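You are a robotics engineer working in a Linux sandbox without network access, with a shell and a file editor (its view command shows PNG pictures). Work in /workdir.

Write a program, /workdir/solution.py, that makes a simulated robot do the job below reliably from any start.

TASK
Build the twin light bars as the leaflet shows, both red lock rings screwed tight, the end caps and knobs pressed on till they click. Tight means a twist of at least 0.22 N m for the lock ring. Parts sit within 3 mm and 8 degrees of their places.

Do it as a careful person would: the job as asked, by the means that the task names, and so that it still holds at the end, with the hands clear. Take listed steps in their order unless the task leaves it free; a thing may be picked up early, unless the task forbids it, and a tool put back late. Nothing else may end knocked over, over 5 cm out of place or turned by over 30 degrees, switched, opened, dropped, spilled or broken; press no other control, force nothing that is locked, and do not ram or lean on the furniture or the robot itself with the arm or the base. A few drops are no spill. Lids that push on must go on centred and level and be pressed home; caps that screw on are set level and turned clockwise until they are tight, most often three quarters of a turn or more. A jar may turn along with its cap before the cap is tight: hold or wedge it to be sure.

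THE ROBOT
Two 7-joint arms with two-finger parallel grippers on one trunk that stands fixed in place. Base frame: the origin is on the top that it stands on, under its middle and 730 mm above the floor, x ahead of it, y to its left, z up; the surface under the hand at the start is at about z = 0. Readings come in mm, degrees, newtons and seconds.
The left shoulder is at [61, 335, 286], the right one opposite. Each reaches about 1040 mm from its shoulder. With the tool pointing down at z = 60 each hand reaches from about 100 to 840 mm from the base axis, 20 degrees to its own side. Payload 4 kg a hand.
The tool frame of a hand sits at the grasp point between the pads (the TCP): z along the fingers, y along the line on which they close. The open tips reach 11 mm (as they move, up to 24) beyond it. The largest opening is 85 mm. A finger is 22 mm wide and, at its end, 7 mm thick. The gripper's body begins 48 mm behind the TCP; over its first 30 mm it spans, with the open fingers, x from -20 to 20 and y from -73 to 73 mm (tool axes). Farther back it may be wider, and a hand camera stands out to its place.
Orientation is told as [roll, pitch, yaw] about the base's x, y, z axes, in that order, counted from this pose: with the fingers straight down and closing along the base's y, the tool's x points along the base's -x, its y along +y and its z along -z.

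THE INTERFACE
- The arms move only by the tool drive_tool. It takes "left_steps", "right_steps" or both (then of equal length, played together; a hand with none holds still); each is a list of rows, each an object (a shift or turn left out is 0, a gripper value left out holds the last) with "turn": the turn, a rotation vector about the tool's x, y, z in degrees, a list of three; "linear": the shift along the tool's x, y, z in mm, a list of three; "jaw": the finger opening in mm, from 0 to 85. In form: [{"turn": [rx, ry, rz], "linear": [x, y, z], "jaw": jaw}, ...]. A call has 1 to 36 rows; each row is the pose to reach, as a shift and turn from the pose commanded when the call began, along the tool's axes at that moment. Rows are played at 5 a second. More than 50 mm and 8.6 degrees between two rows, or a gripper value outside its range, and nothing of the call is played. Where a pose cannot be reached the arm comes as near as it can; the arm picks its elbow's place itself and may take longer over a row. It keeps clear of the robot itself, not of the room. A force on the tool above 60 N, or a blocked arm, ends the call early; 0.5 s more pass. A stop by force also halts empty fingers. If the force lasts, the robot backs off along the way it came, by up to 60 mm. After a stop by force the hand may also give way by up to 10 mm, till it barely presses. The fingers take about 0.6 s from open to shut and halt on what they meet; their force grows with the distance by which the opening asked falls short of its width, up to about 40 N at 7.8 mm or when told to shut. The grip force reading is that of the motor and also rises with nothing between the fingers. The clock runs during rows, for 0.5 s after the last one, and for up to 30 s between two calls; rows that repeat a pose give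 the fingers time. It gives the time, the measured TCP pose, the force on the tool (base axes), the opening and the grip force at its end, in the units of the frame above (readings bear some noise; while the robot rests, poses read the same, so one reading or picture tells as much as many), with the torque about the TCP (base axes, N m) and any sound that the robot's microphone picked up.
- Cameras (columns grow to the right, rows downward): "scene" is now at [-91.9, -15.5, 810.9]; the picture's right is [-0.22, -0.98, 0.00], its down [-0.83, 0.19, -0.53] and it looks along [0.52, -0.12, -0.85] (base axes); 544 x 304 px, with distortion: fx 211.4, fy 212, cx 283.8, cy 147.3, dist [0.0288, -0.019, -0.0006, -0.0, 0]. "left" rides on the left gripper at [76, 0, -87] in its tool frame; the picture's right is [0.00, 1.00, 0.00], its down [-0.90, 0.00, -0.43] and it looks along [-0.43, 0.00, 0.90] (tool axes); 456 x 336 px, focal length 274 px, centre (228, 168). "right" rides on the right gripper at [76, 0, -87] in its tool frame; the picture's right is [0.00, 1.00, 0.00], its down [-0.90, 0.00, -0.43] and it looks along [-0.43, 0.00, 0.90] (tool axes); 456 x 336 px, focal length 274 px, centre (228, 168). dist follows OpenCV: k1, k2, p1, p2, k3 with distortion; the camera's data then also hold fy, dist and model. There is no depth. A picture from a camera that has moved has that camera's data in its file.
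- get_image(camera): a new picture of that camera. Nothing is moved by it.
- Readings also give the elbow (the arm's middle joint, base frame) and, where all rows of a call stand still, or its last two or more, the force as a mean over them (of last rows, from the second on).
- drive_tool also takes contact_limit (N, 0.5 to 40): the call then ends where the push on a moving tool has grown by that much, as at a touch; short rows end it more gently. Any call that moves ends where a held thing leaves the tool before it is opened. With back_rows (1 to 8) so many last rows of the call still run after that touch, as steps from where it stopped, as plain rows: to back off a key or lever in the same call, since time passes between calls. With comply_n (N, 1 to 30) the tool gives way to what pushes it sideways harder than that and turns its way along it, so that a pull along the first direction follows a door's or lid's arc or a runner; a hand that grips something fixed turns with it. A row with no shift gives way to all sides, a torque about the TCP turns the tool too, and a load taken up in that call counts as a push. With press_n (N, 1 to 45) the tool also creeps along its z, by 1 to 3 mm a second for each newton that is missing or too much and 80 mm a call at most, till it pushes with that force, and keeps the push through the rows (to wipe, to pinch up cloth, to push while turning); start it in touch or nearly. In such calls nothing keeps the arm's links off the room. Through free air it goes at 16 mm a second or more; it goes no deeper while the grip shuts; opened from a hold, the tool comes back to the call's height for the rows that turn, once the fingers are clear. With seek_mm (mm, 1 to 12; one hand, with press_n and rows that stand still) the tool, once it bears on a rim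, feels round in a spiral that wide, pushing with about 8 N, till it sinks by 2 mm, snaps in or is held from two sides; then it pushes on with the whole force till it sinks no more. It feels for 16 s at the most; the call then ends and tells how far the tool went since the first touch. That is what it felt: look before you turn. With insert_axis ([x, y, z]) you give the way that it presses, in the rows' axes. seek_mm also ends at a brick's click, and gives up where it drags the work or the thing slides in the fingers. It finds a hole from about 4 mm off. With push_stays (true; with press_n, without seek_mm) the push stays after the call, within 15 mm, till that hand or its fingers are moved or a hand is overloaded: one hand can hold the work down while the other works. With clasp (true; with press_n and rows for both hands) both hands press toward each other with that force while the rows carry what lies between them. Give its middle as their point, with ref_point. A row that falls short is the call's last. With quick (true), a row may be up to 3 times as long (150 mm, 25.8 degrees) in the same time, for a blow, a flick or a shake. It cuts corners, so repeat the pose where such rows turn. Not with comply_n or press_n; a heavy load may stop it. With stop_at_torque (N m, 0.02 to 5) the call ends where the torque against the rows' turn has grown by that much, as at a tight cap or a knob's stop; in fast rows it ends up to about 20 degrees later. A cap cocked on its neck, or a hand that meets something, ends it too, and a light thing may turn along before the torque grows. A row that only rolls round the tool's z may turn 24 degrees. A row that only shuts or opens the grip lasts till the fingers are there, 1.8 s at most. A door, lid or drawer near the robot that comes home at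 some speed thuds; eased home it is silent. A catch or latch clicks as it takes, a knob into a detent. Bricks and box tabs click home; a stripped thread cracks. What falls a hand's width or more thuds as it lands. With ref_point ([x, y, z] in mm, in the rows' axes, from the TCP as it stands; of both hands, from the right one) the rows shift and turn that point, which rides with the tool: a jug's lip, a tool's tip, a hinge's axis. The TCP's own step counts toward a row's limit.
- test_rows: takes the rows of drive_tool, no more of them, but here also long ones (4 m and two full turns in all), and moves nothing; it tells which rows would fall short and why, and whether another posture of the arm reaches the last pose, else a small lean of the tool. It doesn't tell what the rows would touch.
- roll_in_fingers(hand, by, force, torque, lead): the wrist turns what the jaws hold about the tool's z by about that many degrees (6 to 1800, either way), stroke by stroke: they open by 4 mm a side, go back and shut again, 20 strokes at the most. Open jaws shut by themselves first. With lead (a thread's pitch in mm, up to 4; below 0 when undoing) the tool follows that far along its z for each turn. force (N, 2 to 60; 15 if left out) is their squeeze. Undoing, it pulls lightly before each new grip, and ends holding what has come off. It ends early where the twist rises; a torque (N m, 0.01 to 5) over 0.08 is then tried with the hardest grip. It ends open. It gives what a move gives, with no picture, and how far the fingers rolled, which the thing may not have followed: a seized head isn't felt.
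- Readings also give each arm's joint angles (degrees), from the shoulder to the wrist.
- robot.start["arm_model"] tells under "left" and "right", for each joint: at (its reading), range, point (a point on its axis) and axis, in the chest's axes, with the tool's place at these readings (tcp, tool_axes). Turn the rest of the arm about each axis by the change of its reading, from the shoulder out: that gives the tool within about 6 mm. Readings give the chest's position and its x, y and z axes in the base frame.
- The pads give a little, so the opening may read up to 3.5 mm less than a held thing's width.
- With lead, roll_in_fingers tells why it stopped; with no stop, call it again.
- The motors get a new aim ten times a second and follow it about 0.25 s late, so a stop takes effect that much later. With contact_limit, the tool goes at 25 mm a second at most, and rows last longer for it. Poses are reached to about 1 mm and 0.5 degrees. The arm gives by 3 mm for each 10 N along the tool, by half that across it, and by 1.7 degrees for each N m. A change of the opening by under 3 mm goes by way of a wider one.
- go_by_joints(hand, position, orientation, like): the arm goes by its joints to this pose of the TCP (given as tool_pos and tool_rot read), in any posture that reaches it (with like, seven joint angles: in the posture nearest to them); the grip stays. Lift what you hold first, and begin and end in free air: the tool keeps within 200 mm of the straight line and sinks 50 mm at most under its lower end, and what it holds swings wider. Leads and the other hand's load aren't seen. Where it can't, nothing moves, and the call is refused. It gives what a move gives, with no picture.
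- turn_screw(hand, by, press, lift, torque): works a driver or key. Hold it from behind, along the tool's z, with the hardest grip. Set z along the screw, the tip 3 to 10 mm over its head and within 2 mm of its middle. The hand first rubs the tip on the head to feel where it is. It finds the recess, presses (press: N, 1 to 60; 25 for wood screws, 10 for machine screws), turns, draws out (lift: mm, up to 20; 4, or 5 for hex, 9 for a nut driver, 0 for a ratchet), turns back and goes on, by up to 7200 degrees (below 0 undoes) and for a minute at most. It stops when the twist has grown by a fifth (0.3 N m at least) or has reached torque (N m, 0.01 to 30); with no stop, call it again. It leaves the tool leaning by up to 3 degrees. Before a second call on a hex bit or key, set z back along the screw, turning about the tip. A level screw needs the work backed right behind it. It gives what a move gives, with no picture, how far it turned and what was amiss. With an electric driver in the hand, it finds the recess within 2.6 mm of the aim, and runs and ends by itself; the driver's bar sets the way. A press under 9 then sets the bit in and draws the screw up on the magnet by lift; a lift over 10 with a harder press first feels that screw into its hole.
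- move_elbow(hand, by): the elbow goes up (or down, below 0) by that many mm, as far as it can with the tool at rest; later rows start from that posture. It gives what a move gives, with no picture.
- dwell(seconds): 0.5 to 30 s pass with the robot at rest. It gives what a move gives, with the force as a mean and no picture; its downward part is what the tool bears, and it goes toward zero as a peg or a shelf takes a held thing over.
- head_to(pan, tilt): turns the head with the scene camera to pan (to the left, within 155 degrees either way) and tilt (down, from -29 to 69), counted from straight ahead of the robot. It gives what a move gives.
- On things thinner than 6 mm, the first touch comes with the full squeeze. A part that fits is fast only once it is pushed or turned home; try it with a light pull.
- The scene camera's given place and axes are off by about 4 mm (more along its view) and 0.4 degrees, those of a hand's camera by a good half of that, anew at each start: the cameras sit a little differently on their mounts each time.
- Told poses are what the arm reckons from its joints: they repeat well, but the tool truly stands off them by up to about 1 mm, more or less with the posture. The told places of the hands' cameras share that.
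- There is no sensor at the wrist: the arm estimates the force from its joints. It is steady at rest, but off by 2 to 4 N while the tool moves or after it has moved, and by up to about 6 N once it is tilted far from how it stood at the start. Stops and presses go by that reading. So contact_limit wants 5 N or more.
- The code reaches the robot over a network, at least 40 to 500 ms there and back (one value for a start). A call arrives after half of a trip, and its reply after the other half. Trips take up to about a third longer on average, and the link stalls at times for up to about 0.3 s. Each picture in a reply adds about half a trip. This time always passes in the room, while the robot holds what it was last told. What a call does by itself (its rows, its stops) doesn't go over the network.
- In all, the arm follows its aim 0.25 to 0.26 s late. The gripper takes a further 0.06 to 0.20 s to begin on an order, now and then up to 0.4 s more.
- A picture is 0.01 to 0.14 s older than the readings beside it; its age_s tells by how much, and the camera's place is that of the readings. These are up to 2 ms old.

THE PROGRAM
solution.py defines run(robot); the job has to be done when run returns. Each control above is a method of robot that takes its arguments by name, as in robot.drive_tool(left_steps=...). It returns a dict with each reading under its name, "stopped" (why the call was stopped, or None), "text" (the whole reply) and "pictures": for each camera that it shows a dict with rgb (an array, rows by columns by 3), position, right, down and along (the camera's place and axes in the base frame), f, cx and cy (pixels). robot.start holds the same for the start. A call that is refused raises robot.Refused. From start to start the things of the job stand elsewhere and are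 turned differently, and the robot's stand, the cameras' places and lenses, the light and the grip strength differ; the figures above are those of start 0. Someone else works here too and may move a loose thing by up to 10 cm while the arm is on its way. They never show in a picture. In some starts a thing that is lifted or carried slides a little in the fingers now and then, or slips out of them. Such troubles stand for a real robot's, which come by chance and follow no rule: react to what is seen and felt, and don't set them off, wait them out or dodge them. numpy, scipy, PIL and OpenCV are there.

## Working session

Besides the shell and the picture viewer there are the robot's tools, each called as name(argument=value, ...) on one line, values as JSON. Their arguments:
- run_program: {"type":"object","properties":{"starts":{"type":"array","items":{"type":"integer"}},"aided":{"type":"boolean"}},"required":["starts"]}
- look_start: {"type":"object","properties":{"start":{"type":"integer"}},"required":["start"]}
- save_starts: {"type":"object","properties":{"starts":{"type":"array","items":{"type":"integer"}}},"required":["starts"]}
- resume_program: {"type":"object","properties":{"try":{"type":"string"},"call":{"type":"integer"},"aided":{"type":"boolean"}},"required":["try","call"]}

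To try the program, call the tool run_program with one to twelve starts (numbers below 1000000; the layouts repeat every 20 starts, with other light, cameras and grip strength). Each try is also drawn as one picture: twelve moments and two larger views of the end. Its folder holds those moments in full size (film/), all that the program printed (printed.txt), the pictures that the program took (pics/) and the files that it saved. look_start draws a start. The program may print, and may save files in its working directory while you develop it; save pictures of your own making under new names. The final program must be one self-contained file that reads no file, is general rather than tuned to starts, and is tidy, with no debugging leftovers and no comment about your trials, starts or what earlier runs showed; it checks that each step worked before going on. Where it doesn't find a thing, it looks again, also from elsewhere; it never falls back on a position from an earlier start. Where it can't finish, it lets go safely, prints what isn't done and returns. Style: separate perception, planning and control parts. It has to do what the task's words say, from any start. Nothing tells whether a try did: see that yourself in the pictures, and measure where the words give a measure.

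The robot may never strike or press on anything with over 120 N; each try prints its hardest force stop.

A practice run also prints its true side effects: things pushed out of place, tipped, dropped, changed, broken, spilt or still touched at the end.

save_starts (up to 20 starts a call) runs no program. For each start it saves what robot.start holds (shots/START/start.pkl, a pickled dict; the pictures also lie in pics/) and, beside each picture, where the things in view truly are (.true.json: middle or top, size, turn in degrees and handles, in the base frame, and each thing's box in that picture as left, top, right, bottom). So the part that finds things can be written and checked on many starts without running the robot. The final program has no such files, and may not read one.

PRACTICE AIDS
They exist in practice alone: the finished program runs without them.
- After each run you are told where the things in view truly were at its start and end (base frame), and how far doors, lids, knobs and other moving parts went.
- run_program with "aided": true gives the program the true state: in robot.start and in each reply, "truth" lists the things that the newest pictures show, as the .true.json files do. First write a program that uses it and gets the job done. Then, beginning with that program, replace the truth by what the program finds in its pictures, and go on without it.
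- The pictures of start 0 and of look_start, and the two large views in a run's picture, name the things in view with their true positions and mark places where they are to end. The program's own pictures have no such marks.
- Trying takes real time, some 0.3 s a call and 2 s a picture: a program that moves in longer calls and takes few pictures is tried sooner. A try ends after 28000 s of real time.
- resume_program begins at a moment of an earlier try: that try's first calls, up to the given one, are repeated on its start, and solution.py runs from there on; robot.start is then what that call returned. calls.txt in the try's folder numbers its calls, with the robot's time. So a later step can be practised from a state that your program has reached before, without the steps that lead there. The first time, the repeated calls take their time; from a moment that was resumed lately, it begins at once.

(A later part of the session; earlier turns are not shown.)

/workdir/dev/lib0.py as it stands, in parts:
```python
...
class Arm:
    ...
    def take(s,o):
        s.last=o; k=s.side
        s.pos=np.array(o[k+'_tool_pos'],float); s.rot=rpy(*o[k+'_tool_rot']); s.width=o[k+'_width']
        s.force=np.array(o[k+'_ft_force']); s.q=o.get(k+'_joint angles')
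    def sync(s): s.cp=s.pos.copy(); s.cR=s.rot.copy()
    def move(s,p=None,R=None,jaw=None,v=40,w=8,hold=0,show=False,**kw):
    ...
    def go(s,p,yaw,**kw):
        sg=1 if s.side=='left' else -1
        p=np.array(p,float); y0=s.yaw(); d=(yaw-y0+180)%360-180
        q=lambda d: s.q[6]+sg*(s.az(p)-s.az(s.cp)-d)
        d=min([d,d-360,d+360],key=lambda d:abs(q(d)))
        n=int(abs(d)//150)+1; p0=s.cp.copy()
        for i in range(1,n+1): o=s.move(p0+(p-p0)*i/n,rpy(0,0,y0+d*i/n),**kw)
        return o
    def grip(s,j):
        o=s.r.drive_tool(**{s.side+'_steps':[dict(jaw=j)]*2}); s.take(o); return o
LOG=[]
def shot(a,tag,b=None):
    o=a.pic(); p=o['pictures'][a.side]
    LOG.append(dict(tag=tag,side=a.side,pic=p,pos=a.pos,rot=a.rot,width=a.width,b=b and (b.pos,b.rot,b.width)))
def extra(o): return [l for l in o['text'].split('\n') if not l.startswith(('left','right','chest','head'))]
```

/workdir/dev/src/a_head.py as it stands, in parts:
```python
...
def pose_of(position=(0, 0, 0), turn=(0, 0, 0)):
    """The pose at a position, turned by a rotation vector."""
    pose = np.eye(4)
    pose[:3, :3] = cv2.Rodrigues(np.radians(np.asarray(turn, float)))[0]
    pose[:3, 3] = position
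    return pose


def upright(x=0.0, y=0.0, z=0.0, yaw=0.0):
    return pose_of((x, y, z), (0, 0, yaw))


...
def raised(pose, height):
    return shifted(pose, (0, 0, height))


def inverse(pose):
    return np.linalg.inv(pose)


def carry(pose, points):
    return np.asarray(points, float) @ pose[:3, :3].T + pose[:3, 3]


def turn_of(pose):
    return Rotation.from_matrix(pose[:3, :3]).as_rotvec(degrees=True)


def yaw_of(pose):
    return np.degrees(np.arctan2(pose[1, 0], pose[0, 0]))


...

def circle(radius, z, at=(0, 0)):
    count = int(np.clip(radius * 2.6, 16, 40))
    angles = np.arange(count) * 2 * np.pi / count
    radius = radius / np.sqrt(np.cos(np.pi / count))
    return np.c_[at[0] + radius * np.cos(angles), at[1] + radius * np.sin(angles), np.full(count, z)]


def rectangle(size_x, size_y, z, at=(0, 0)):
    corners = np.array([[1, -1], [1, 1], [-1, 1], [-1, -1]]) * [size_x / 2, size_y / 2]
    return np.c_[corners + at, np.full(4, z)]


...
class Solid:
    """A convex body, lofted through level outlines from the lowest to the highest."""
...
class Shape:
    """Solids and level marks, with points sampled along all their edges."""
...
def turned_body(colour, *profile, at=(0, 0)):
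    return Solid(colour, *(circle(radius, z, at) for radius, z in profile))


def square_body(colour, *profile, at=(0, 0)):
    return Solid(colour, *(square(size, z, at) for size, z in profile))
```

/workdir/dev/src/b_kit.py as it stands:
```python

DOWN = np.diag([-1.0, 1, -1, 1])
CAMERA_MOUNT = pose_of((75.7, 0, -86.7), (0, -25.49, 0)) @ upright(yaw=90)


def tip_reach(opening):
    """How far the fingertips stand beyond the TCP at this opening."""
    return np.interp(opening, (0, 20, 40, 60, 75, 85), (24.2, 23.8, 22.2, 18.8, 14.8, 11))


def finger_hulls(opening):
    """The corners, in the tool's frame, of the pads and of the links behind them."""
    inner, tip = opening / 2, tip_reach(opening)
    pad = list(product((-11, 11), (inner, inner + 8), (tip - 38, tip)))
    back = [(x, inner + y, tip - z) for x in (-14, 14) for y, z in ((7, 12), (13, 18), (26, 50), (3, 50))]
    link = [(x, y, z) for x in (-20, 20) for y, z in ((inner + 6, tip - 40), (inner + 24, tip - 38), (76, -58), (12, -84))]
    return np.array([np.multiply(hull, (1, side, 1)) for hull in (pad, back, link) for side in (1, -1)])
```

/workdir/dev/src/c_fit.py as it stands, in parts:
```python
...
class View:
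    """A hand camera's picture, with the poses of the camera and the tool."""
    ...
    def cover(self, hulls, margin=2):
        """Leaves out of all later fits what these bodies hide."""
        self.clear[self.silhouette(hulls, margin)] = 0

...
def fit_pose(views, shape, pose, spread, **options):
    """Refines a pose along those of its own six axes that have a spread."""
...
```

View /tmp/a.png

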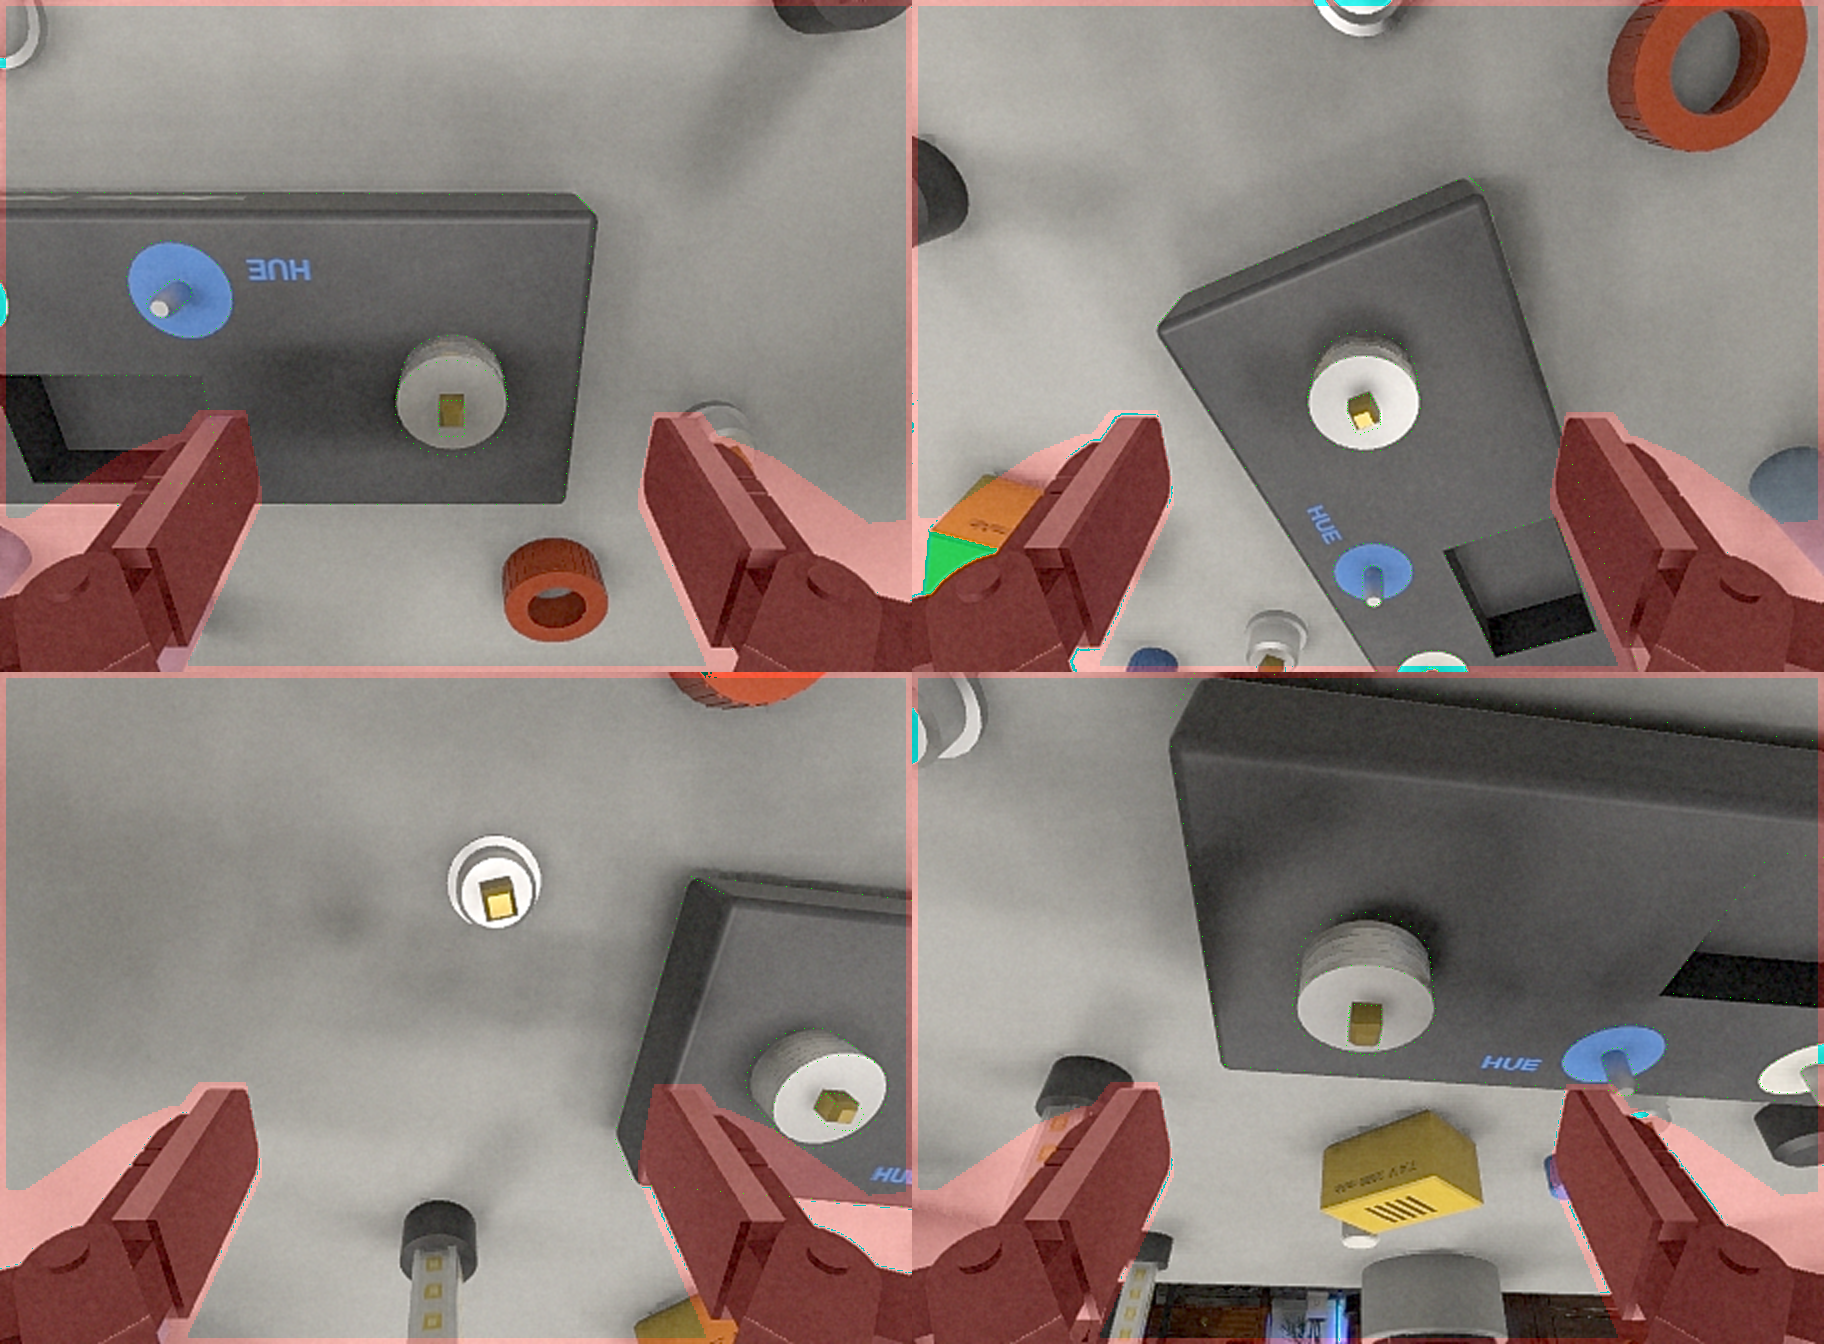

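```bash
cd /workdir/dev; python3 - <<'E'
s=open('src/a_head.py').read()
s=s.replace("""def circle(radius, z, at=(0, 0)):
    count = int(np.clip(radius * 2.6, 16, 40))
""","""def circle(radius, z, at=(0, 0)):
    count = 36 if radius > 5 else 12
""")
open('src/a_head.py','w').write(s)
E
python3 t3.py
```

```text
{'z0': 1.36, 'a': 258.73, 'b': 89.02, 'ch': 1.29, 'sx': 95.17, 'sr': 13.63, 'sz': 39.73, 'pw': 5.87, 'pz': 45.16, 'pz2': 48.07, 'pw2': 0.44, 'kx': 28.04, 'ky': -25.04, 'kr': 12.68, 'kz': 38.82, 'wa': 56.39, 'wb': 36.71, 'wy': 17.01} 0.13739291527218694
[ 0.52  0.96  2.41 -0.08  0.15 -0.25  0.35  0.63  0.15]
stick
{'r': 13.97, 'h': 16.05, 'a': 15.23, 'z1': 91.52, 'a2': 11.23, 'z2': 95.61, 'p': 8.08, 'z3': 105.35, 'p2': 4.24} 0.1680795041719337
[ 0.25 -0.21  0.57 -0.27 -1.99  0.25 -0.3  -0.48 -0.13 -0.4   0.23 -0.63 -0.05]
adapter
{'r': 12.84, 'h': 3.2, 'a': 10.55, 'z1': 12.32, 'a2': 9.59, 'z2': 13.71, 'p': 7.96, 'z3': 23.66, 'p2': 5.01} 0.18590946239394973
[-0.36 -0.6  -0.24 -0.84 -3.12  0.33 -0.3  -1.01 -1.05 -0.54 -0.69  0.6  -0.01]
ring
{'r': 18.74, 'h': 15.8, 'a': 10.64} 0.17517346134729356
[-0.77 -0.54  2.5  -1.02 -2.38 -1.47  0.58 -1.11 -0.66 -0.21  0.39  2.25  1.69]
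battery
{'a': 55.84, 'b': 35.75, 'c': 2.9, 'h': 30.25, 'c2': 1.34} 0.16287710164069436
[-0.95  0.01 -0.    1.05 -1.55 -0.65 -0.75  0.78 -0.26 -0.24  0.72 -0.41  0.06]
knob
{'r': 10.15, 'h': 15.45, 'c': 1.27} 0.2073629379684841
[ 0.44 -0.24 -0.06  0.34 -1.37 -0.7  -0.28  0.26  0.88  0.47 -0.91 -0.5   0.17]
cap
{'r': 14.09, 'h': 18.76, 'c': 2.88} 0.15318182678119202
[ 0.2  -0.34 -0.09 -0.24 -2.29  0.18 -0.46 -0.97  0.   -0.14 -0.04 -0.04 -1.08]
tube
{'r': 14.08, 'h': 78.31, 'a': 11.01} 0.18515135565246166
[ 0.72 -0.46 -0.13 -0.71 -2.7   0.78  0.11 -0.79 -0.81 -0.17  0.19  0.04 -0.22]
```

View /tmp/a.png

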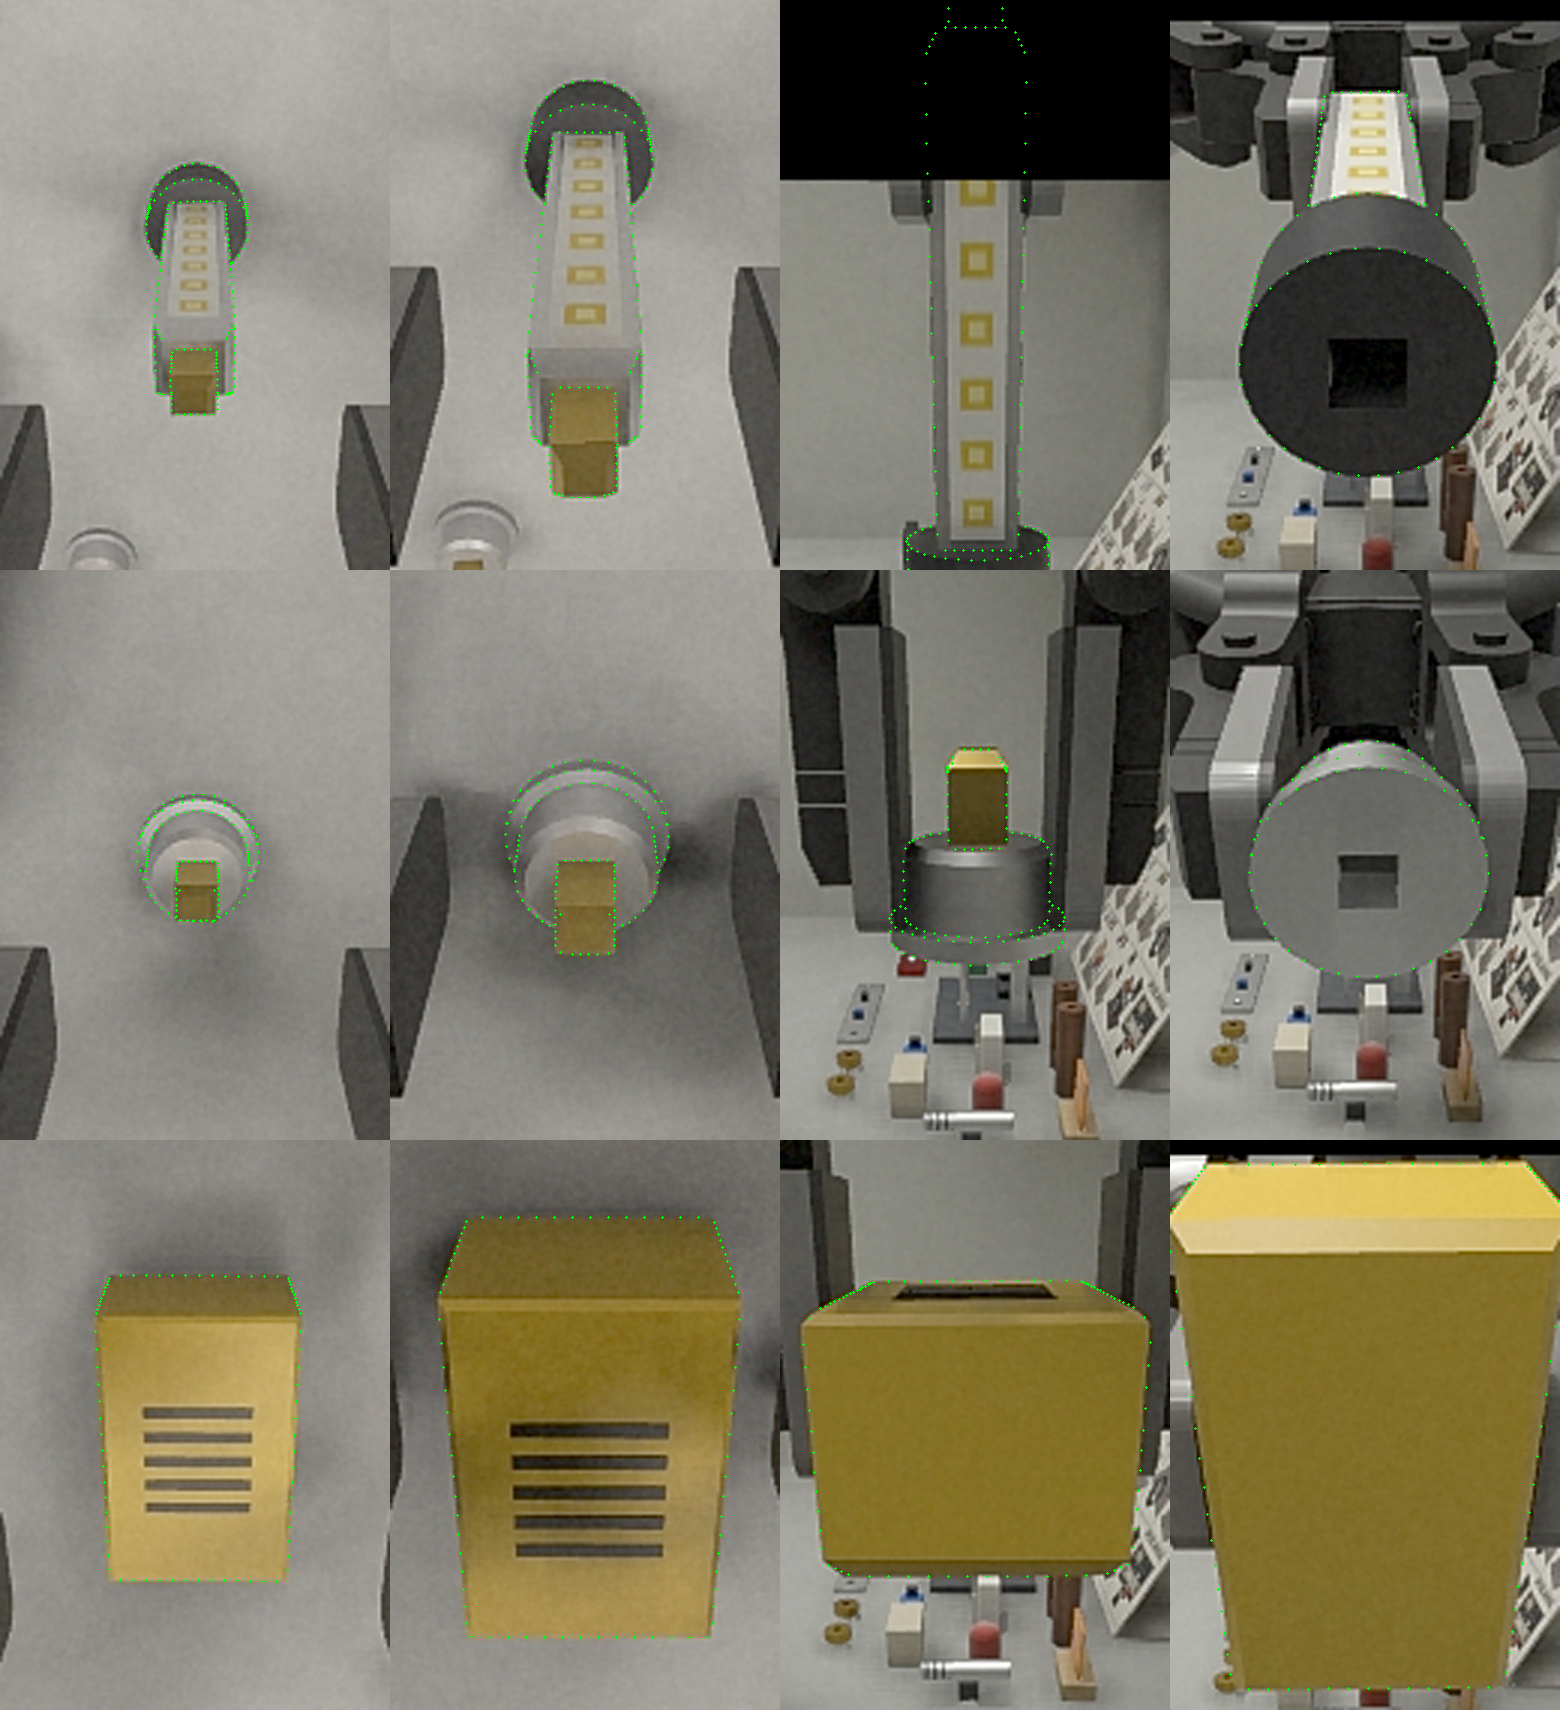

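```bash
cd /workdir/dev; cat > kit0.py <<'E'
H=28
PL=Shape([Solid('black',rectangle(259,89.2,1.4),rectangle(259,89.2,26.7),rectangle(256.4,86.6,H))]
 +[b for x in (-95,95) for b in (turned_body('white',(13.65,H),(13.65,39.8),at=(x,0)),square_body('brass',(5.9,39.8),(5.9,45.3),(3.6,47),at=(x,0)))]
 +[turned_body('metal',(3,H),(3,37.5),(2,39),at=(x,-25)) for x in (-28,28)],
 [circle(12.7,H,(-28,-25)),circle(12.7,H,(28,-25)),rectangle(56.6,36.6,H,(0,17))])
SH=dict(stick=Shape([turned_body('k',(14,0),(14,16)),square_body('m',(15.2,16),(15.2,91.6),(11.2,95.8)),square_body('b',(8,95.8),(8,105.5),(4.6,108))]),
adapter=Shape([turned_body('k',(12.9,0),(12.9,3.1)),turned_body('m',(10.5,3.1),(10.5,12.6),(9.4,14)),square_body('b',(8,14),(8,23.6),(4.8,26))]),
ring=Shape([turned_body('k',(18.8,0),(18.8,16))],[circle(10.8,16)]),
battery=Shape([Solid('y',rectangle(51,31,0),rectangle(56,36,2.8),rectangle(56,36,28.7),rectangle(53.4,33.4,30))]),
knob=Shape([turned_body('k',(10,0),(10,15.2),(9.2,16))]),cap=Shape([turned_body('k',(14,0),(14,16),(11,19))]),
tube=Shape([turned_body('k',(14,0),(14,78.5))],[circle(11,78.5)]))
E
cat > mech.py <<'E'
mount=CAMERA_MOUNT@pose_of((.52,.96,2.41),(-.08,.15,-.25))
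def T(a):
    m=np.eye(4); m[:3,:3]=a.cR; m[:3,3]=a.cp; return m
def view(a,tag):
    shot(a,tag); return View(LOG[-1]['pic'],mount,a.width)
def mv(a,m,**k): return a.move(m[:3,3],m[:3,:3],**k)
def rep(tag,a,o,z): print('  ',tag,'dz %.1f'%(a.pos[2]-z),a.pos,a.force,o['left_moment'],a.width,o['stopped'],extra(o))
def run(robot):
    np.set_printoptions(precision=2,suppress=True)
    L=Arm(robot,'left'); Rr=Arm(robot,'right'); Rr.move([330,-480,330])
    pl=upright(345.6,-10.4,0,-89.85)
    for name,x,y,yaw,z,jaw,seat,enter,pyaw in [('battery',209,56,135,38,58,(0,17,8),20,90),('knob',199,-25,0,27,40,(-28,-25,28),11,0),('adapter',382,173,19,28.5,45,(-95,0,40),7,0),('ring',449,124,0,25,60,(-95,0,31),23,180),
        ('stick',248,175,14,95,45,(-95,0,54),12,0),('tube',463,-26,0,75,48,(-95,0,70),80,0),('stick',108,-153,193,95,45,(-95,0,150),12,0),('tube',437,-92,0,75,48,(-95,0,166),80,0),('cap',254,-98,0,27,48,(-95,0,246),12,0)]:
        sh=SH[name]; print(name)
        L.move([*L.cp[:2],max(L.cp[2],200)]); L.go([x,y,L.cp[2]],yaw,jaw=jaw); L.move([x,y,z+45],hold=1)
        w=view(L,name+' above'); p,s=fit_pose([w],sh,upright(x,y,0,yaw),[3,3,0,0,0,3 if name in('stick','adapter','battery') else 0]); print('  seen',p[:3,3],yaw_of(p),s)
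        g=raised(p,z)@DOWN; mv(L,g@inverse(w.tool)@T(L),v=10); L.grip(0)
        held=inverse(g)@p
        goal=lambda: pl@upright(*seat,pyaw+90)@inverse(held)
        up=max(200,goal()[2,3]+enter+50,z+130)
        L.move([*L.cp[:2],up]); L.go([*goal()[:2,3],up],pyaw); mv(L,raised(goal(),enter+45),hold=1)
        w=view(L,name+' hover')
        h,s=fit_pose([w],sh,w.tool@held,[2,.2,.3,.1,.2,3 if name=='adapter' else 0]); d=inverse(w.tool@held)@h; print('  held',d[:3,3],turn_of(d),s); held=inverse(w.tool)@h
        w.cover([carry(h,sh.corners)])
        pl,s=fit_pose([w],PL,pl,[3,3,0,0,0,2]); print('  plinth',pl[:3,3],yaw_of(pl),s)
        G=goal()@inverse(w.tool)@T(L); z0=goal()[2,3]
        o=mv(L,raised(G,enter+4),v=10,hold=1); rep('over',L,o,z0); w=view(L,name+' over'); print('   err',w.tool[:2,3]-goal()[:2,3])
        o=mv(L,raised(G,-8),v=1.5 if enter<30 else 2.6,contact_limit=8); rep('down',L,o,z0); view(L,name+' down')
        if name=='ring':
            o=robot.roll_in_fingers(hand='left',by=1500,force=25,torque=0.3,lead=2); L.take(o); L.sync(); rep('roll',L,o,z0); print(o['left_tool_rot'],[k for k in o if not k.startswith(('left','right'))])
        else:
            for f in ((10,20,30) if name in('knob','cap','battery') else (10,)):
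                o=robot.drive_tool(left_steps=[{}]*8,press_n=f); L.take(o); L.sync(); rep('press %d'%f,L,o,z0)
        view(L,name+' pressed')
        o=L.grip(L.width+8); rep('open',L,o,z0); L.sync()
        o=L.move(L.cp+[0,0,60],v=15); L.sync(); view(L,name+' left')
    pickle.dump(LOG,open('log.pkl','wb'))
E
cat lib0.py src/a_head.py src/b_kit.py src/c_fit.py kit0.py mech.py > ../solution.py
```

```text
(no output)
```

run_program(starts=[8], aided=true)

```text
start 8: the program ran to its end; ended at 356 s after 181 calls; force stops 0; side effects: none; picture: runs/006_start8/film.png
truly, at the start (base frame, mm): light bar plinth middle [345.0, -10.0, 24.0], turned -90.0 degrees; foot adapter middle [382.0, 173.0, 13.0], turned 109.0 degrees; light stick middle [59.0, 190.0, 54.0], turned 173.0 degrees; diffuser tube middle [178.0, 299.0, 39.0], turned 97.0 degrees; light stick middle [248.0, 175.0, 54.0], turned -166.0 degrees; diffuser tube middle [463.0, -26.0, 39.0], turned 47.0 degrees; foot adapter middle [258.0, -27.0, 13.0], turned 39.0 degrees; light stick middle [108.0, -153.0, 54.0], turned 13.0 degrees; diffuser tube middle [352.0, -247.0, 39.0], turned 111.0 degrees; light stick middle [299.0, -298.0, 54.0], turned -90.0 degrees; diffuser tube middle [437.0, -92.0, 39.0], turned 38.0 degrees; battery pack middle [209.0, 56.0, 15.0], turned 135.0 degrees; lock ring middle [449.0, 124.0, 8.0], turned -7.0 degrees; end cap middle [254.0, -98.0, 10.0], turned -162.0 degrees; blue knob middle [199.0, -25.0, 8.0], turned -9.0 degrees; lock ring middle [412.0, -193.0, 8.0], turned -77.0 degrees
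truly, at the end (base frame, mm): light bar plinth middle [345.0, -10.0, 24.0], turned -90.0 degrees; light stick middle [59.0, 190.0, 54.0], turned 173.0 degrees; diffuser tube middle [178.0, 299.0, 39.0], turned 97.0 degrees; light stick middle [345.0, 85.0, 108.0], turned 180.0 degrees; diffuser tube middle [345.0, 84.0, 109.0], turned 46.0 degrees; foot adapter middle [258.0, -27.0, 13.0], turned 39.0 degrees; light stick middle [345.0, 85.0, 204.0], turned 179.0 degrees; diffuser tube middle [352.0, -247.0, 39.0], turned 111.0 degrees; light stick middle [299.0, -298.0, 54.0], turned -90.0 degrees; diffuser tube middle [346.0, 84.0, 205.0], turned 38.0 degrees; battery pack middle [362.0, -10.0, 27.0], turned 90.0 degrees; lock ring middle [344.0, 85.0, 39.0], turned -102.0 degrees; end cap middle [345.0, 85.0, 256.0], turned -164.0 degrees; blue knob middle [319.0, 18.0, 38.0], turned -13.0 degrees; lock ring middle [412.0, -193.0, 8.0], turned -77.0 degrees; end cap middle [339.0, -183.0, 10.0], turned -37.0 degrees
932705
  plinth [345.94 -10.23   0.  ] -89.72671244423441 0.6010288089975155
   over dz 83.6 [345.4  84.5 324.9] [-2.2  1.6 -0.4] [-0.26, -0.27, 0.11] 27.6 None ['clock: 304.6']
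   err [-0.11 -0.51]
stopped stopped in row 36 (left hand): the force on the tool changed by as much as was asked; the commanded pose now lies on the row's line, as far along as the tool got
   down dz -0.2 [345.8  85.  241.1] [-0.8  0.1  0.2] [0.0, -0.11, 0.03] 27.6 stopped in row 36 (left hand): the force on the tool changed by as much as was asked; the commanded pose now lies on the row's line, as far along as the tool got ['clock: 312.9', "stopped in row 36 (left hand): the force on the tool changed by as much as was asked; the commanded pose now lies on the row's line, as far along as the tool got"]
   press 10 dz -0.2 [346.3  84.5 241.1] [-1.3  0.2  9.9] [0.24, 0.09, 0.01] 27.6 None ['clock: 315.8']
   open dz -0.4 [346.3  85.6 240.9] [-1.9  0.2 -1.6] [-0.03, -0.35, 0.02] 35.6 None ['clock: 319.0']
cap
  seen [253.66 -98.24   0.  ] 0.0 0.9225573881632418
  held [-0.44 -0.03 -0.18] [ 0.  0. -0.] 0.7852186259265824
  plinth [345.63 -10.21   0.  ] -89.73144044413385 0.5889918461480806
   over dz 16.0 [345.   84.9 289.2] [-1.1 -0.3  0.1] [0.11, -0.19, -0.08] 27.6 None ['clock: 339.2']
   err [-0.18 -0.17]
stopped stopped in row 15 (left hand): the force on the tool changed by as much as was asked; the commanded pose now lies on the row's line, as far along as the tool got
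   down dz 0.1 [345.6  84.2 273.3] [-0.2  1.9 -0.8] [-0.29, 0.0, 0.12] 27.6 stopped in row 15 (left hand): the force on the tool changed by as much as was asked; the commanded pose now lies on the row's line, as far along as the tool got ['clock: 343.4', 'heard: snap', "stopped in row 15 (left hand): the force on the tool changed by as much as was asked; the commanded pose now lies on the row's line, as far along as the tool got"]
   press 10 dz 0.0 [346.   83.7 273.2] [-0.6  1.8  8.8] [-0.25, -0.05, 0.09] 27.6 None ['clock: 346.1']
   press 20 dz -0.2 [347.   82.3 273. ] [-2.6  2.5 19.5] [-0.15, -0.28, 0.16] 27.6 None ['clock: 348.4']
   press 30 dz -3.1 [347.4  81.7 270.1] [-0.8  2.7 28.7] [-0.13, -0.1, 0.23] 27.6 None ['clock: 350.8']
   open dz -2.8 [346.9  81.6 270.4] [-1.6  1.6 -0.6] [-0.23, -0.29, 0.2] 35.6 None ['clock: 353.5']
SHORT left [346.9  81.6 330.4] [346.   84.5 316.4] [2.1, 15.1, -49.0, 92.8, 11.5, 77.3, 126.9] ['clock: 355.2', "left joints allow a turn about the tool's z of: [100.0, -310.0]"]
```

```bash
cd /workdir; R=$(ls -d runs/* | tail -1); cat $R/printed.txt | grep -v ^stopped | cut -c1-420
```

```text
battery
  seen [209.48  55.49   0.  ] 134.86446410892768 0.9695075358572833
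  held [-0.09 -0.1   0.13] [-0.   -0.02  0.  ] 0.9269341887554429
  plinth [345.59 -10.36   0.  ] -89.85605533964295 0.8856153665115938
   over dz 24.0 [361.5 -10.2  69.9] [-2.1  3.4 -2. ] [-0.48, -0.28, 0.05] 36.0 None ['clock: 20.9']
   err [-0.58 -0.09]
   down dz 5.0 [362.3 -10.3  50.9] [-0.5  0.2  1.3] [-0.03, 0.04, 0.0] 36.0 stopped in row 17 (left hand): the force on the tool changed by as much as was asked; the commanded pose now lies on the row's line, as far along as the tool got ['clock: 25.5', "stopped in row 17 (left hand): the force on the tool changed by as much as was asked; the commanded pose now lies on the row's line, as far along as the tool got"]
   press 10 dz 4.9 [362.3 -10.3  50.8] [-2.1  1.9  8.9] [0.05, 0.09, 0.01] 36.0 None ['clock: 28.2']
   press 20 dz 4.9 [362.3 -10.3  50.8] [-3.7  4.8 19.3] [0.04, 0.23, 0.01] 36.0 None ['clock: 30.6']
   press 30 dz 4.9 [362.3 -10.3  50.8] [-5.5  7.6 29.3] [0.07, 0.32, 0.01] 36.0 None ['clock: 32.9']
   open dz 4.9 [362.1 -10.3  50.8] [-1.2  0.4  0.8] [-0.06, -0.13, 0.02] 44.0 None ['clock: 35.8']
SHORT left [362.1 -10.3 110.8] [361.8  -9.5  97. ] [27.6, 38.8, -31.6, 101.1, 26.4, 47.8, 18.1] ['clock: 37.3', "left joints allow a turn about the tool's z of: [190.0, -270.0]"]
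knob
  seen [199.14 -25.12   0.  ] 0.0 0.9186656905710434
  held [-0.46 -0.07 -0.07] [ 0. -0.  0.] 0.9130227066346644
  plinth [345.38 -10.22   0.  ] -89.87476312081107 0.852476842472305
   over dz 14.5 [320.5  17.3  69.6] [-1.5 -0.1 -1.1] [0.06, -0.25, 0.18] 19.6 None ['clock: 54.7']
   err [ 0.18 -0.35]
   down dz 0.2 [320.2  17.7  55.3] [-1.1  0.2  1.1] [0.01, -0.05, 0.11] 19.6 stopped in row 14 (left hand): the force on the tool changed by as much as was asked; the commanded pose now lies on the row's line, as far along as the tool got ['clock: 58.5', 'heard: snap', "stopped in row 14 (left hand): the force on the tool changed by as much as was asked; the commanded pose now lies on the row's line, as far along as 
   press 10 dz 0.0 [320.3  17.6  55.1] [-3.1  5.3 10.2] [-0.05, -0.21, 0.1] 19.6 None ['clock: 61.3']
   press 20 dz -0.2 [320.3  17.5  54.9] [-3.5  7.3 20. ] [0.04, -0.02, 0.08] 19.6 None ['clock: 63.6']
   press 30 dz -3.0 [320.9  17.8  52.1] [-5.7  9.2 29.6] [-0.08, -0.08, 0.08] 19.6 None ['clock: 66.0']
   open dz -2.2 [320.6  17.7  52.9] [-0.8  1.9 -0.5] [-0.29, -0.08, 0.03] 27.6 None ['clock: 68.7', 'heard: pop']
SHORT left [320.6  17.7 112.9] [320.3  18.   99.7] [15.1, 42.2, -54.1, 109.7, 44.1, 51.9, 88.5] ['clock: 70.4', "left joints allow a turn about the tool's z of: [110.0, -360.0]"]
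adapter
  seen [381.89 172.33   0.  ] 18.78440195271552 0.7132105318537458
  held [-0.69 -0.05 -0.11] [ 0.   -0.02 -0.12] 0.7319728189382042
  plinth [345.44 -10.53   0.  ] -89.90061671389648 0.7241917865588138
   over dz 10.0 [345.8  84.6  78.6] [-1.4  1.9 -0.5] [-0.3, -0.13, 0.09] 20.8 None ['clock: 86.2']
   err [0.25 0.05]
   down dz 0.2 [345.4  84.8  68.8] [-2.9  1.8 -0.3] [-0.24, -0.28, 0.11] 20.8 stopped in row 10 (left hand): the force on the tool changed by as much as was asked; the commanded pose now lies on the row's line, as far along as the tool got ['clock: 89.5', "stopped in row 10 (left hand): the force on the tool changed by as much as was asked; the commanded pose now lies on the row's line, as far along as the tool got"]
   press 10 dz 0.1 [345.4  84.7  68.7] [-4.   3.1  9.5] [-0.12, -0.2, 0.11] 20.8 None ['clock: 92.2']
   open dz 0.1 [345.4  84.8  68.7] [-1.7 -0.6  0. ] [0.09, -0.15, 0.09] 28.8 None ['clock: 94.3']
ring
  seen [449.05 123.26   0.  ] 0.0 0.8591755761499038
  held [-0.73 -0.07  0.4 ] [-0.01 -0.17 -0.  ] 0.9286082194185848
  plinth [345.24 -10.2    0.  ] -89.25068686776073 0.545419732847228
   over dz 27.2 [343.   85.   82.8] [-0.1  0.9 -1.4] [-0.23, -0.15, 0.23] 37.6 None ['clock: 116.8']
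   err [ 0.17 -0.09]
   down dz 5.8 [343.5  85.1  61.4] [0.9 1.  1. ] [-0.16, -0.03, 0.24] 37.6 stopped in row 18 (left hand): the force on the tool changed by as much as was asked; the commanded pose now lies on the row's line, as far along as the tool got ['clock: 121.7', "stopped in row 18 (left hand): the force on the tool changed by as much as was asked; the commanded pose now lies on the row's line, as far along as the tool got"]
   roll dz 0.4 [344.1  85.3  56. ] [-0.8  0.3  0.9] [-0.03, -0.21, 0.07] 56.4 None ['clock: 189.0', 'fingers rolled: 990.0', 'strokes: 6']
[-0.2, -0.5, -89.6] ['stopped', 'text', 'clock', 'chest position', 'chest axes', 'head pan, tilt', 'fingers rolled', 'strokes', 'truth', 'pictures']
   open dz 0.3 [344.1  85.3  55.9] [-0.8 -0.6  0.4] [0.07, -0.21, 0.1] 64.4 None ['clock: 190.8']
stick
  seen [248.42 174.57   0.  ] 14.623031307494424 0.8445502850434949
  held [-1.06  0.01  0.14] [ 0.1   0.17 -0.  ] 0.8172430326932877
  plinth [345.79 -10.27   0.  ] -89.75814323578926 0.5805024504706126
   over dz 15.0 [345.5  84.6 163.9] [-0.9  0.8 -1.4] [-0.06, -0.21, 0.1] 14.8 None ['clock: 209.3']
   err [-0.33 -0.14]
   down dz -0.4 [345.4  84.3 148.5] [-0.3  0.5 -1.1] [-0.17, -0.14, 0.07] 14.8 stopped in row 15 (left hand): the force on the tool changed by as much as was asked; the commanded pose now lies on the row's line, as far along as the tool got ['clock: 213.3', "stopped in row 15 (left hand): the force on the tool changed by as much as was asked; the commanded pose now lies on the row's line, as far along as the tool got
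   press 10 dz -0.4 [345.5  84.  148.5] [-1.8  4.2  9.9] [-0.32, -0.08, 0.08] 14.8 None ['clock: 216.1']
   open dz -0.4 [345.5  84.1 148.5] [-1.2  1.1 -1.2] [-0.26, -0.3, 0.08] 22.8 None ['clock: 218.4']
tube
  seen [463.52 -26.2    0.  ] 0.0 0.8966551359739102
  held [ 0.17 -0.1  -0.19] [-0.    0.01  0.  ] 0.7800168011079699
  plinth [345.6  -10.37   0.  ] -89.74916127025227 0.6029098249035083
   over dz 83.5 [344.5  85.1 228.7] [-1.  -0.1 -1.9] [0.05, -0.14, 0.15] 27.2 None ['clock: 235.9']
   err [-0.15  0.14]
   down dz -0.2 [344.4  84.4 145. ] [-1.1  1.7  1.4] [-0.22, -0.1, 0.13] 27.2 stopped in row 36 (left hand): the force on the tool changed by as much as was asked; the commanded pose now lies on the row's line, as far along as the tool got ['clock: 244.2', "stopped in row 36 (left hand): the force on the tool changed by as much as was asked; the commanded pose now lies on the row's line, as far along as the tool got"
   press 10 dz -0.3 [344.3  84.3 144.9] [-0.5 -0.3 10.1] [0.14, 0.18, 0.16] 27.2 None ['clock: 246.9']
   open dz -0.3 [344.3  84.3 144.9] [-1.3  0.   0.2] [-0.07, -0.13, 0.12] 35.2 None ['clock: 249.3']
stick
  seen [ 108.65 -152.9     0.  ] -166.6358879444451 0.7904755740687492
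  held [ 0.22  0.05 -0.18] [ 0.12 -0.18  0.  ] 0.8424422833437184
  plinth [345.83 -10.5    0.  ] -89.71166639634855 0.5893898122257819
   over dz 15.2 [344.6  84.6 260.4] [-1.8  1.1 -0.2] [-0.17, -0.19, 0.17] 14.8 None ['clock: 276.4']
   err [-0.32 -0.22]
   down dz 0.0 [344.7  84.7 245.2] [-1.6 -0.1  0.3] [0.06, -0.19, 0.07] 14.8 stopped in row 15 (left hand): the force on the tool changed by as much as was asked; the commanded pose now lies on the row's line, as far along as the tool got ['clock: 280.4', "stopped in row 15 (left hand): the force on the tool changed by as much as was asked; the commanded pose now lies on the row's line, as far along as the tool got"]
   press 10 dz 0.0 [345.   84.4 245.2] [-2.5  0.  10.2] [0.09, -0.05, 0.11] 14.8 None ['clock: 283.2']
   open dz 0.0 [345.1  84.3 245.2] [-2.3 -0.7 -1.3] [0.19, -0.23, 0.12] 22.8 None ['clock: 285.4']
tube
  seen [437.37 -91.91   0.  ] 0.0 0.8800768848464785
  held [-0.17 -0.07 -0.29] [-0.02 -0.06 -0.  ] 0.7020226606932705
  plinth [345.94 -10.23   0.  ] -89.72671244423441 0.6010288089975155
   over dz 83.6 [345.4  84.5 324.9] [-2.2  1.6 -0.4] [-0.26, -0.27, 0.11] 27.6 None ['clock: 304.6']
   err [-0.11 -0.51]
   down dz -0.2 [345.8  85.  241.1] [-0.8  0.1  0.2] [0.0, -0.11, 0.03] 27.6 stopped in row 36 (left hand): the force on the tool changed by as much as was asked; the commanded pose now lies on the row's line, as far along as the tool got ['clock: 312.9', "stopped in row 36 (left hand): the force on the tool changed by as much as was asked; the commanded pose now lies on the row's line, as far along as the tool got"]
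   press 10 dz -0.2 [346.3  84.5 241.1] [-1.3  0.2  9.9] [0.24, 0.09, 0.01] 27.6 None ['clock: 315.8']
   open dz -0.4 [346.3  85.6 240.9] [-1.9  0.2 -1.6] [-0.03, -0.35, 0.02] 35.6 None ['clock: 319.0']
cap
  seen [253.66 -98.24   0.  ] 0.0 0.9225573881632418
  held [-0.44 -0.03 -0.18] [ 0.  0. -0.] 0.7852186259265824
  plinth [345.63 -10.21   0.  ] -89.73144044413385 0.5889918461480806
   over dz 16.0 [345.   84.9 289.2] [-1.1 -0.3  0.1] [0.11, -0.19, -0.08] 27.6 None ['clock: 339.2']
   err [-0.18 -0.17]
   down dz 0.1 [345.6  84.2 273.3] [-0.2  1.9 -0.8] [-0.29, 0.0, 0.12] 27.6 stopped in row 15 (left hand): the force on the tool changed by as much as was asked; the commanded pose now lies on the row's line, as far along as the tool got ['clock: 343.4', 'heard: snap', "stopped in row 15 (left hand): the force on the tool changed by as much as was asked; the commanded pose now lies on the row's line, as far along as 
   press 10 dz 0.0 [346.   83.7 273.2] [-0.6  1.8  8.8] [-0.25, -0.05, 0.09] 27.6 None ['clock: 346.1']
   press 20 dz -0.2 [347.   82.3 273. ] [-2.6  2.5 19.5] [-0.15, -0.28, 0.16] 27.6 None ['clock: 348.4']
   press 30 dz -3.1 [347.4  81.7 270.1] [-0.8  2.7 28.7] [-0.13, -0.1, 0.23] 27.6 None ['clock: 350.8']
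   open dz -2.8 [346.9  81.6 270.4] [-1.6  1.6 -0.6] [-0.23, -0.29, 0.2] 35.6 None ['clock: 353.5']
SHORT left [346.9  81.6 330.4] [346.   84.5 316.4] [2.1, 15.1, -49.0, 92.8, 11.5, 77.3, 126.9] ['clock: 355.2', "left joints allow a turn about the tool's z of: [100.0, -310.0]"]
```

```bash
cd /workdir; grep -n roll runs/006_start8/calls.txt; cat dev/lib0.py > solution.py; cat >> solution.py <<'E'
def full(o): return [l for l in o['text'].split('\n') if not l.startswith(('left_j','left_e','right','chest','head'))]
def run(robot):
    L=Arm(robot,'left'); print(full(robot.start))
    for t in (0.3,0.3):
        o=robot.roll_in_fingers(hand='left',by=700,force=25,torque=t,lead=2); print(full(o),o['stopped'])
    L.take(o); L.sync()
    y=L.yaw(); L.go(L.cp,200); L.grip(0)
    for k in range(14):
        o=robot.drive_tool(left_steps=[dict(turn=[0,0,.5])]*4); print(o['left_tool_rot'],o['left_moment'],o['left_ft_force'],extra(o))
        if abs(o['left_moment'][2])>1.0: break
    o=robot.get_image(camera='left'); print([(t['name'],t['centre'],t['yaw']) for t in o['truth'] if t['name'] in('lock ring','light bar plinth')])
E
```

```text
78:78 189.0 s roll_in_fingers
```

resume_program(try="006_start8", call=78, aided=true)

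```text
start 8: the program ran to its end; ended at 258 s after 19 calls; force stops 0; side effects: bars ring a is still touched; picture: runs/007_start8/film.png
truly, at the start (base frame, mm): light bar plinth middle [345.0, -10.0, 24.0], turned -90.0 degrees; foot adapter middle [382.0, 173.0, 13.0], turned 109.0 degrees; light stick middle [59.0, 190.0, 54.0], turned 173.0 degrees; diffuser tube middle [178.0, 299.0, 39.0], turned 97.0 degrees; light stick middle [248.0, 175.0, 54.0], turned -166.0 degrees; diffuser tube middle [463.0, -26.0, 39.0], turned 47.0 degrees; foot adapter middle [258.0, -27.0, 13.0], turned 39.0 degrees; light stick middle [108.0, -153.0, 54.0], turned 13.0 degrees; diffuser tube middle [352.0, -247.0, 39.0], turned 111.0 degrees; light stick middle [299.0, -298.0, 54.0], turned -90.0 degrees; diffuser tube middle [437.0, -92.0, 39.0], turned 38.0 degrees; battery pack middle [209.0, 56.0, 15.0], turned 135.0 degrees; lock ring middle [449.0, 124.0, 8.0], turned -7.0 degrees; end cap middle [254.0, -98.0, 10.0], turned -162.0 degrees; blue knob middle [199.0, -25.0, 8.0], turned -9.0 degrees; lock ring middle [412.0, -193.0, 8.0], turned -77.0 degrees
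truly, at the end (base frame, mm): light bar plinth middle [345.0, -10.0, 24.0], turned -90.0 degrees; foot adapter middle [344.0, 85.0, 53.0], turned 89.0 degrees; light stick middle [59.0, 190.0, 54.0], turned 173.0 degrees; diffuser tube middle [178.0, 299.0, 39.0], turned 97.0 degrees; light stick middle [248.0, 175.0, 54.0], turned -166.0 degrees; diffuser tube middle [463.0, -26.0, 39.0], turned 47.0 degrees; foot adapter middle [258.0, -27.0, 13.0], turned 39.0 degrees; light stick middle [108.0, -153.0, 54.0], turned 13.0 degrees; diffuser tube middle [352.0, -247.0, 39.0], turned 111.0 degrees; light stick middle [299.0, -298.0, 54.0], turned -90.0 degrees; diffuser tube middle [437.0, -92.0, 39.0], turned 38.0 degrees; battery pack middle [362.0, -10.0, 27.0], turned 90.0 degrees; lock ring middle [344.0, 85.0, 39.0], turned 153.0 degrees; end cap middle [254.0, -98.0, 10.0], turned -162.0 degrees; blue knob middle [319.0, 18.0, 38.0], turned -14.0 degrees; lock ring middle [412.0, -193.0, 8.0], turned -77.0 degrees
['clock: 189.0', 'left_tool_pos: [344.1, 85.4, 56.2]', 'left_tool_rot: [-0.2, -0.5, -89.6]', 'left_ft_force: [-0.8, 0.3, 0.9]', 'left_mean force: [-1.47, 0.5, 0.89]', 'left_moment: [-0.03, -0.21, 0.07]', 'left_width: 56.4', 'left_grasp_force: 0.0', 'fingers rolled: 990.0', 'strokes: 6']
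['clock: 214.9', 'left_tool_pos: [344.0, 85.1, 56.1]', 'left_tool_rot: [0.0, 0.3, 51.2]', 'left_ft_force: [-1.6, 0.6, -0.7]', 'left_mean force: [-1.27, 0.26, -1.39]', 'left_moment: [-0.08, -0.27, 0.05]', 'left_width: 56.0', 'left_grasp_force: 0.0', 'fingers rolled: 91.0', 'strokes: 3', 'stopped: the twist at the wrist rose to the torque asked for'] the twist at the wrist rose to the torque asked for
['clock: 227.0', 'left_tool_pos: [344.1, 85.0, 55.8]', 'left_tool_rot: [0.2, 0.2, 50.9]', 'left_ft_force: [-1.5, 1.5, -0.6]', 'left_mean force: [-1.71, 0.59, -0.37]', 'left_moment: [-0.19, -0.19, 0.12]', 'left_width: 55.2', 'left_grasp_force: 0.0', 'fingers rolled: 0.0', 'strokes: 2', 'stopped: the twist at the wrist rose to the torque asked for'] the twist at the wrist rose to the torque asked for
[-0.1, 0.0, -160.2] [0.5, -0.1, 0.37] [-1.5, -0.7, -0.8] ['clock: 236.0']
[-0.1, 0.0, -160.5] [0.57, -0.02, 0.28] [-1.0, -1.9, -0.5] ['clock: 237.5']
[-0.1, 0.1, -161.0] [0.41, 0.0, 0.32] [-0.5, -0.7, -0.6] ['clock: 239.1']
[-0.1, 0.1, -161.5] [0.25, -0.1, 0.23] [-0.6, -0.4, -2.2] ['clock: 240.6']
[-0.2, 0.0, -162.1] [-0.23, -0.07, 0.6] [-0.6, 0.7, -1.4] ['clock: 242.2']
[0.0, 0.0, -162.4] [-0.03, -0.19, 0.54] [-1.6, 1.2, -2.9] ['clock: 243.8']
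[-0.1, 0.0, -162.9] [-0.29, -0.18, 0.68] [-1.3, 0.2, -0.1] ['clock: 245.3']
[-0.1, 0.0, -163.4] [-0.6, 0.02, 0.39] [-0.4, 0.1, -1.3] ['clock: 247.6']
[-0.1, 0.0, -163.8] [0.24, -0.02, 0.52] [-1.1, -1.0, 1.3] ['clock: 249.2']
[-0.1, 0.0, -164.3] [-0.75, -0.28, 0.33] [-2.0, 2.0, -1.2] ['clock: 250.8']
[0.0, -0.1, -164.8] [-0.04, -0.18, 0.46] [-1.9, 1.6, 2.2] ['clock: 252.3']
[-0.1, -0.1, -165.2] [0.02, -0.16, 0.67] [-1.5, 0.1, 1.0] ['clock: 253.9']
[-0.1, -0.1, -165.7] [-0.25, -0.27, 0.7] [-2.1, 0.6, -0.5] ['clock: 255.4']
[-0.1, -0.1, -166.2] [-0.29, -0.1, 0.28] [-1.1, -0.7, 0.5] ['clock: 257.0']
[('light bar plinth', [345.0, -10.0, 24.0], -90.0), ('lock ring', [344.0, 85.0, 39.0], 153.0), ('lock ring', [412.0, -193.0, 8.0], -77.0)]
```

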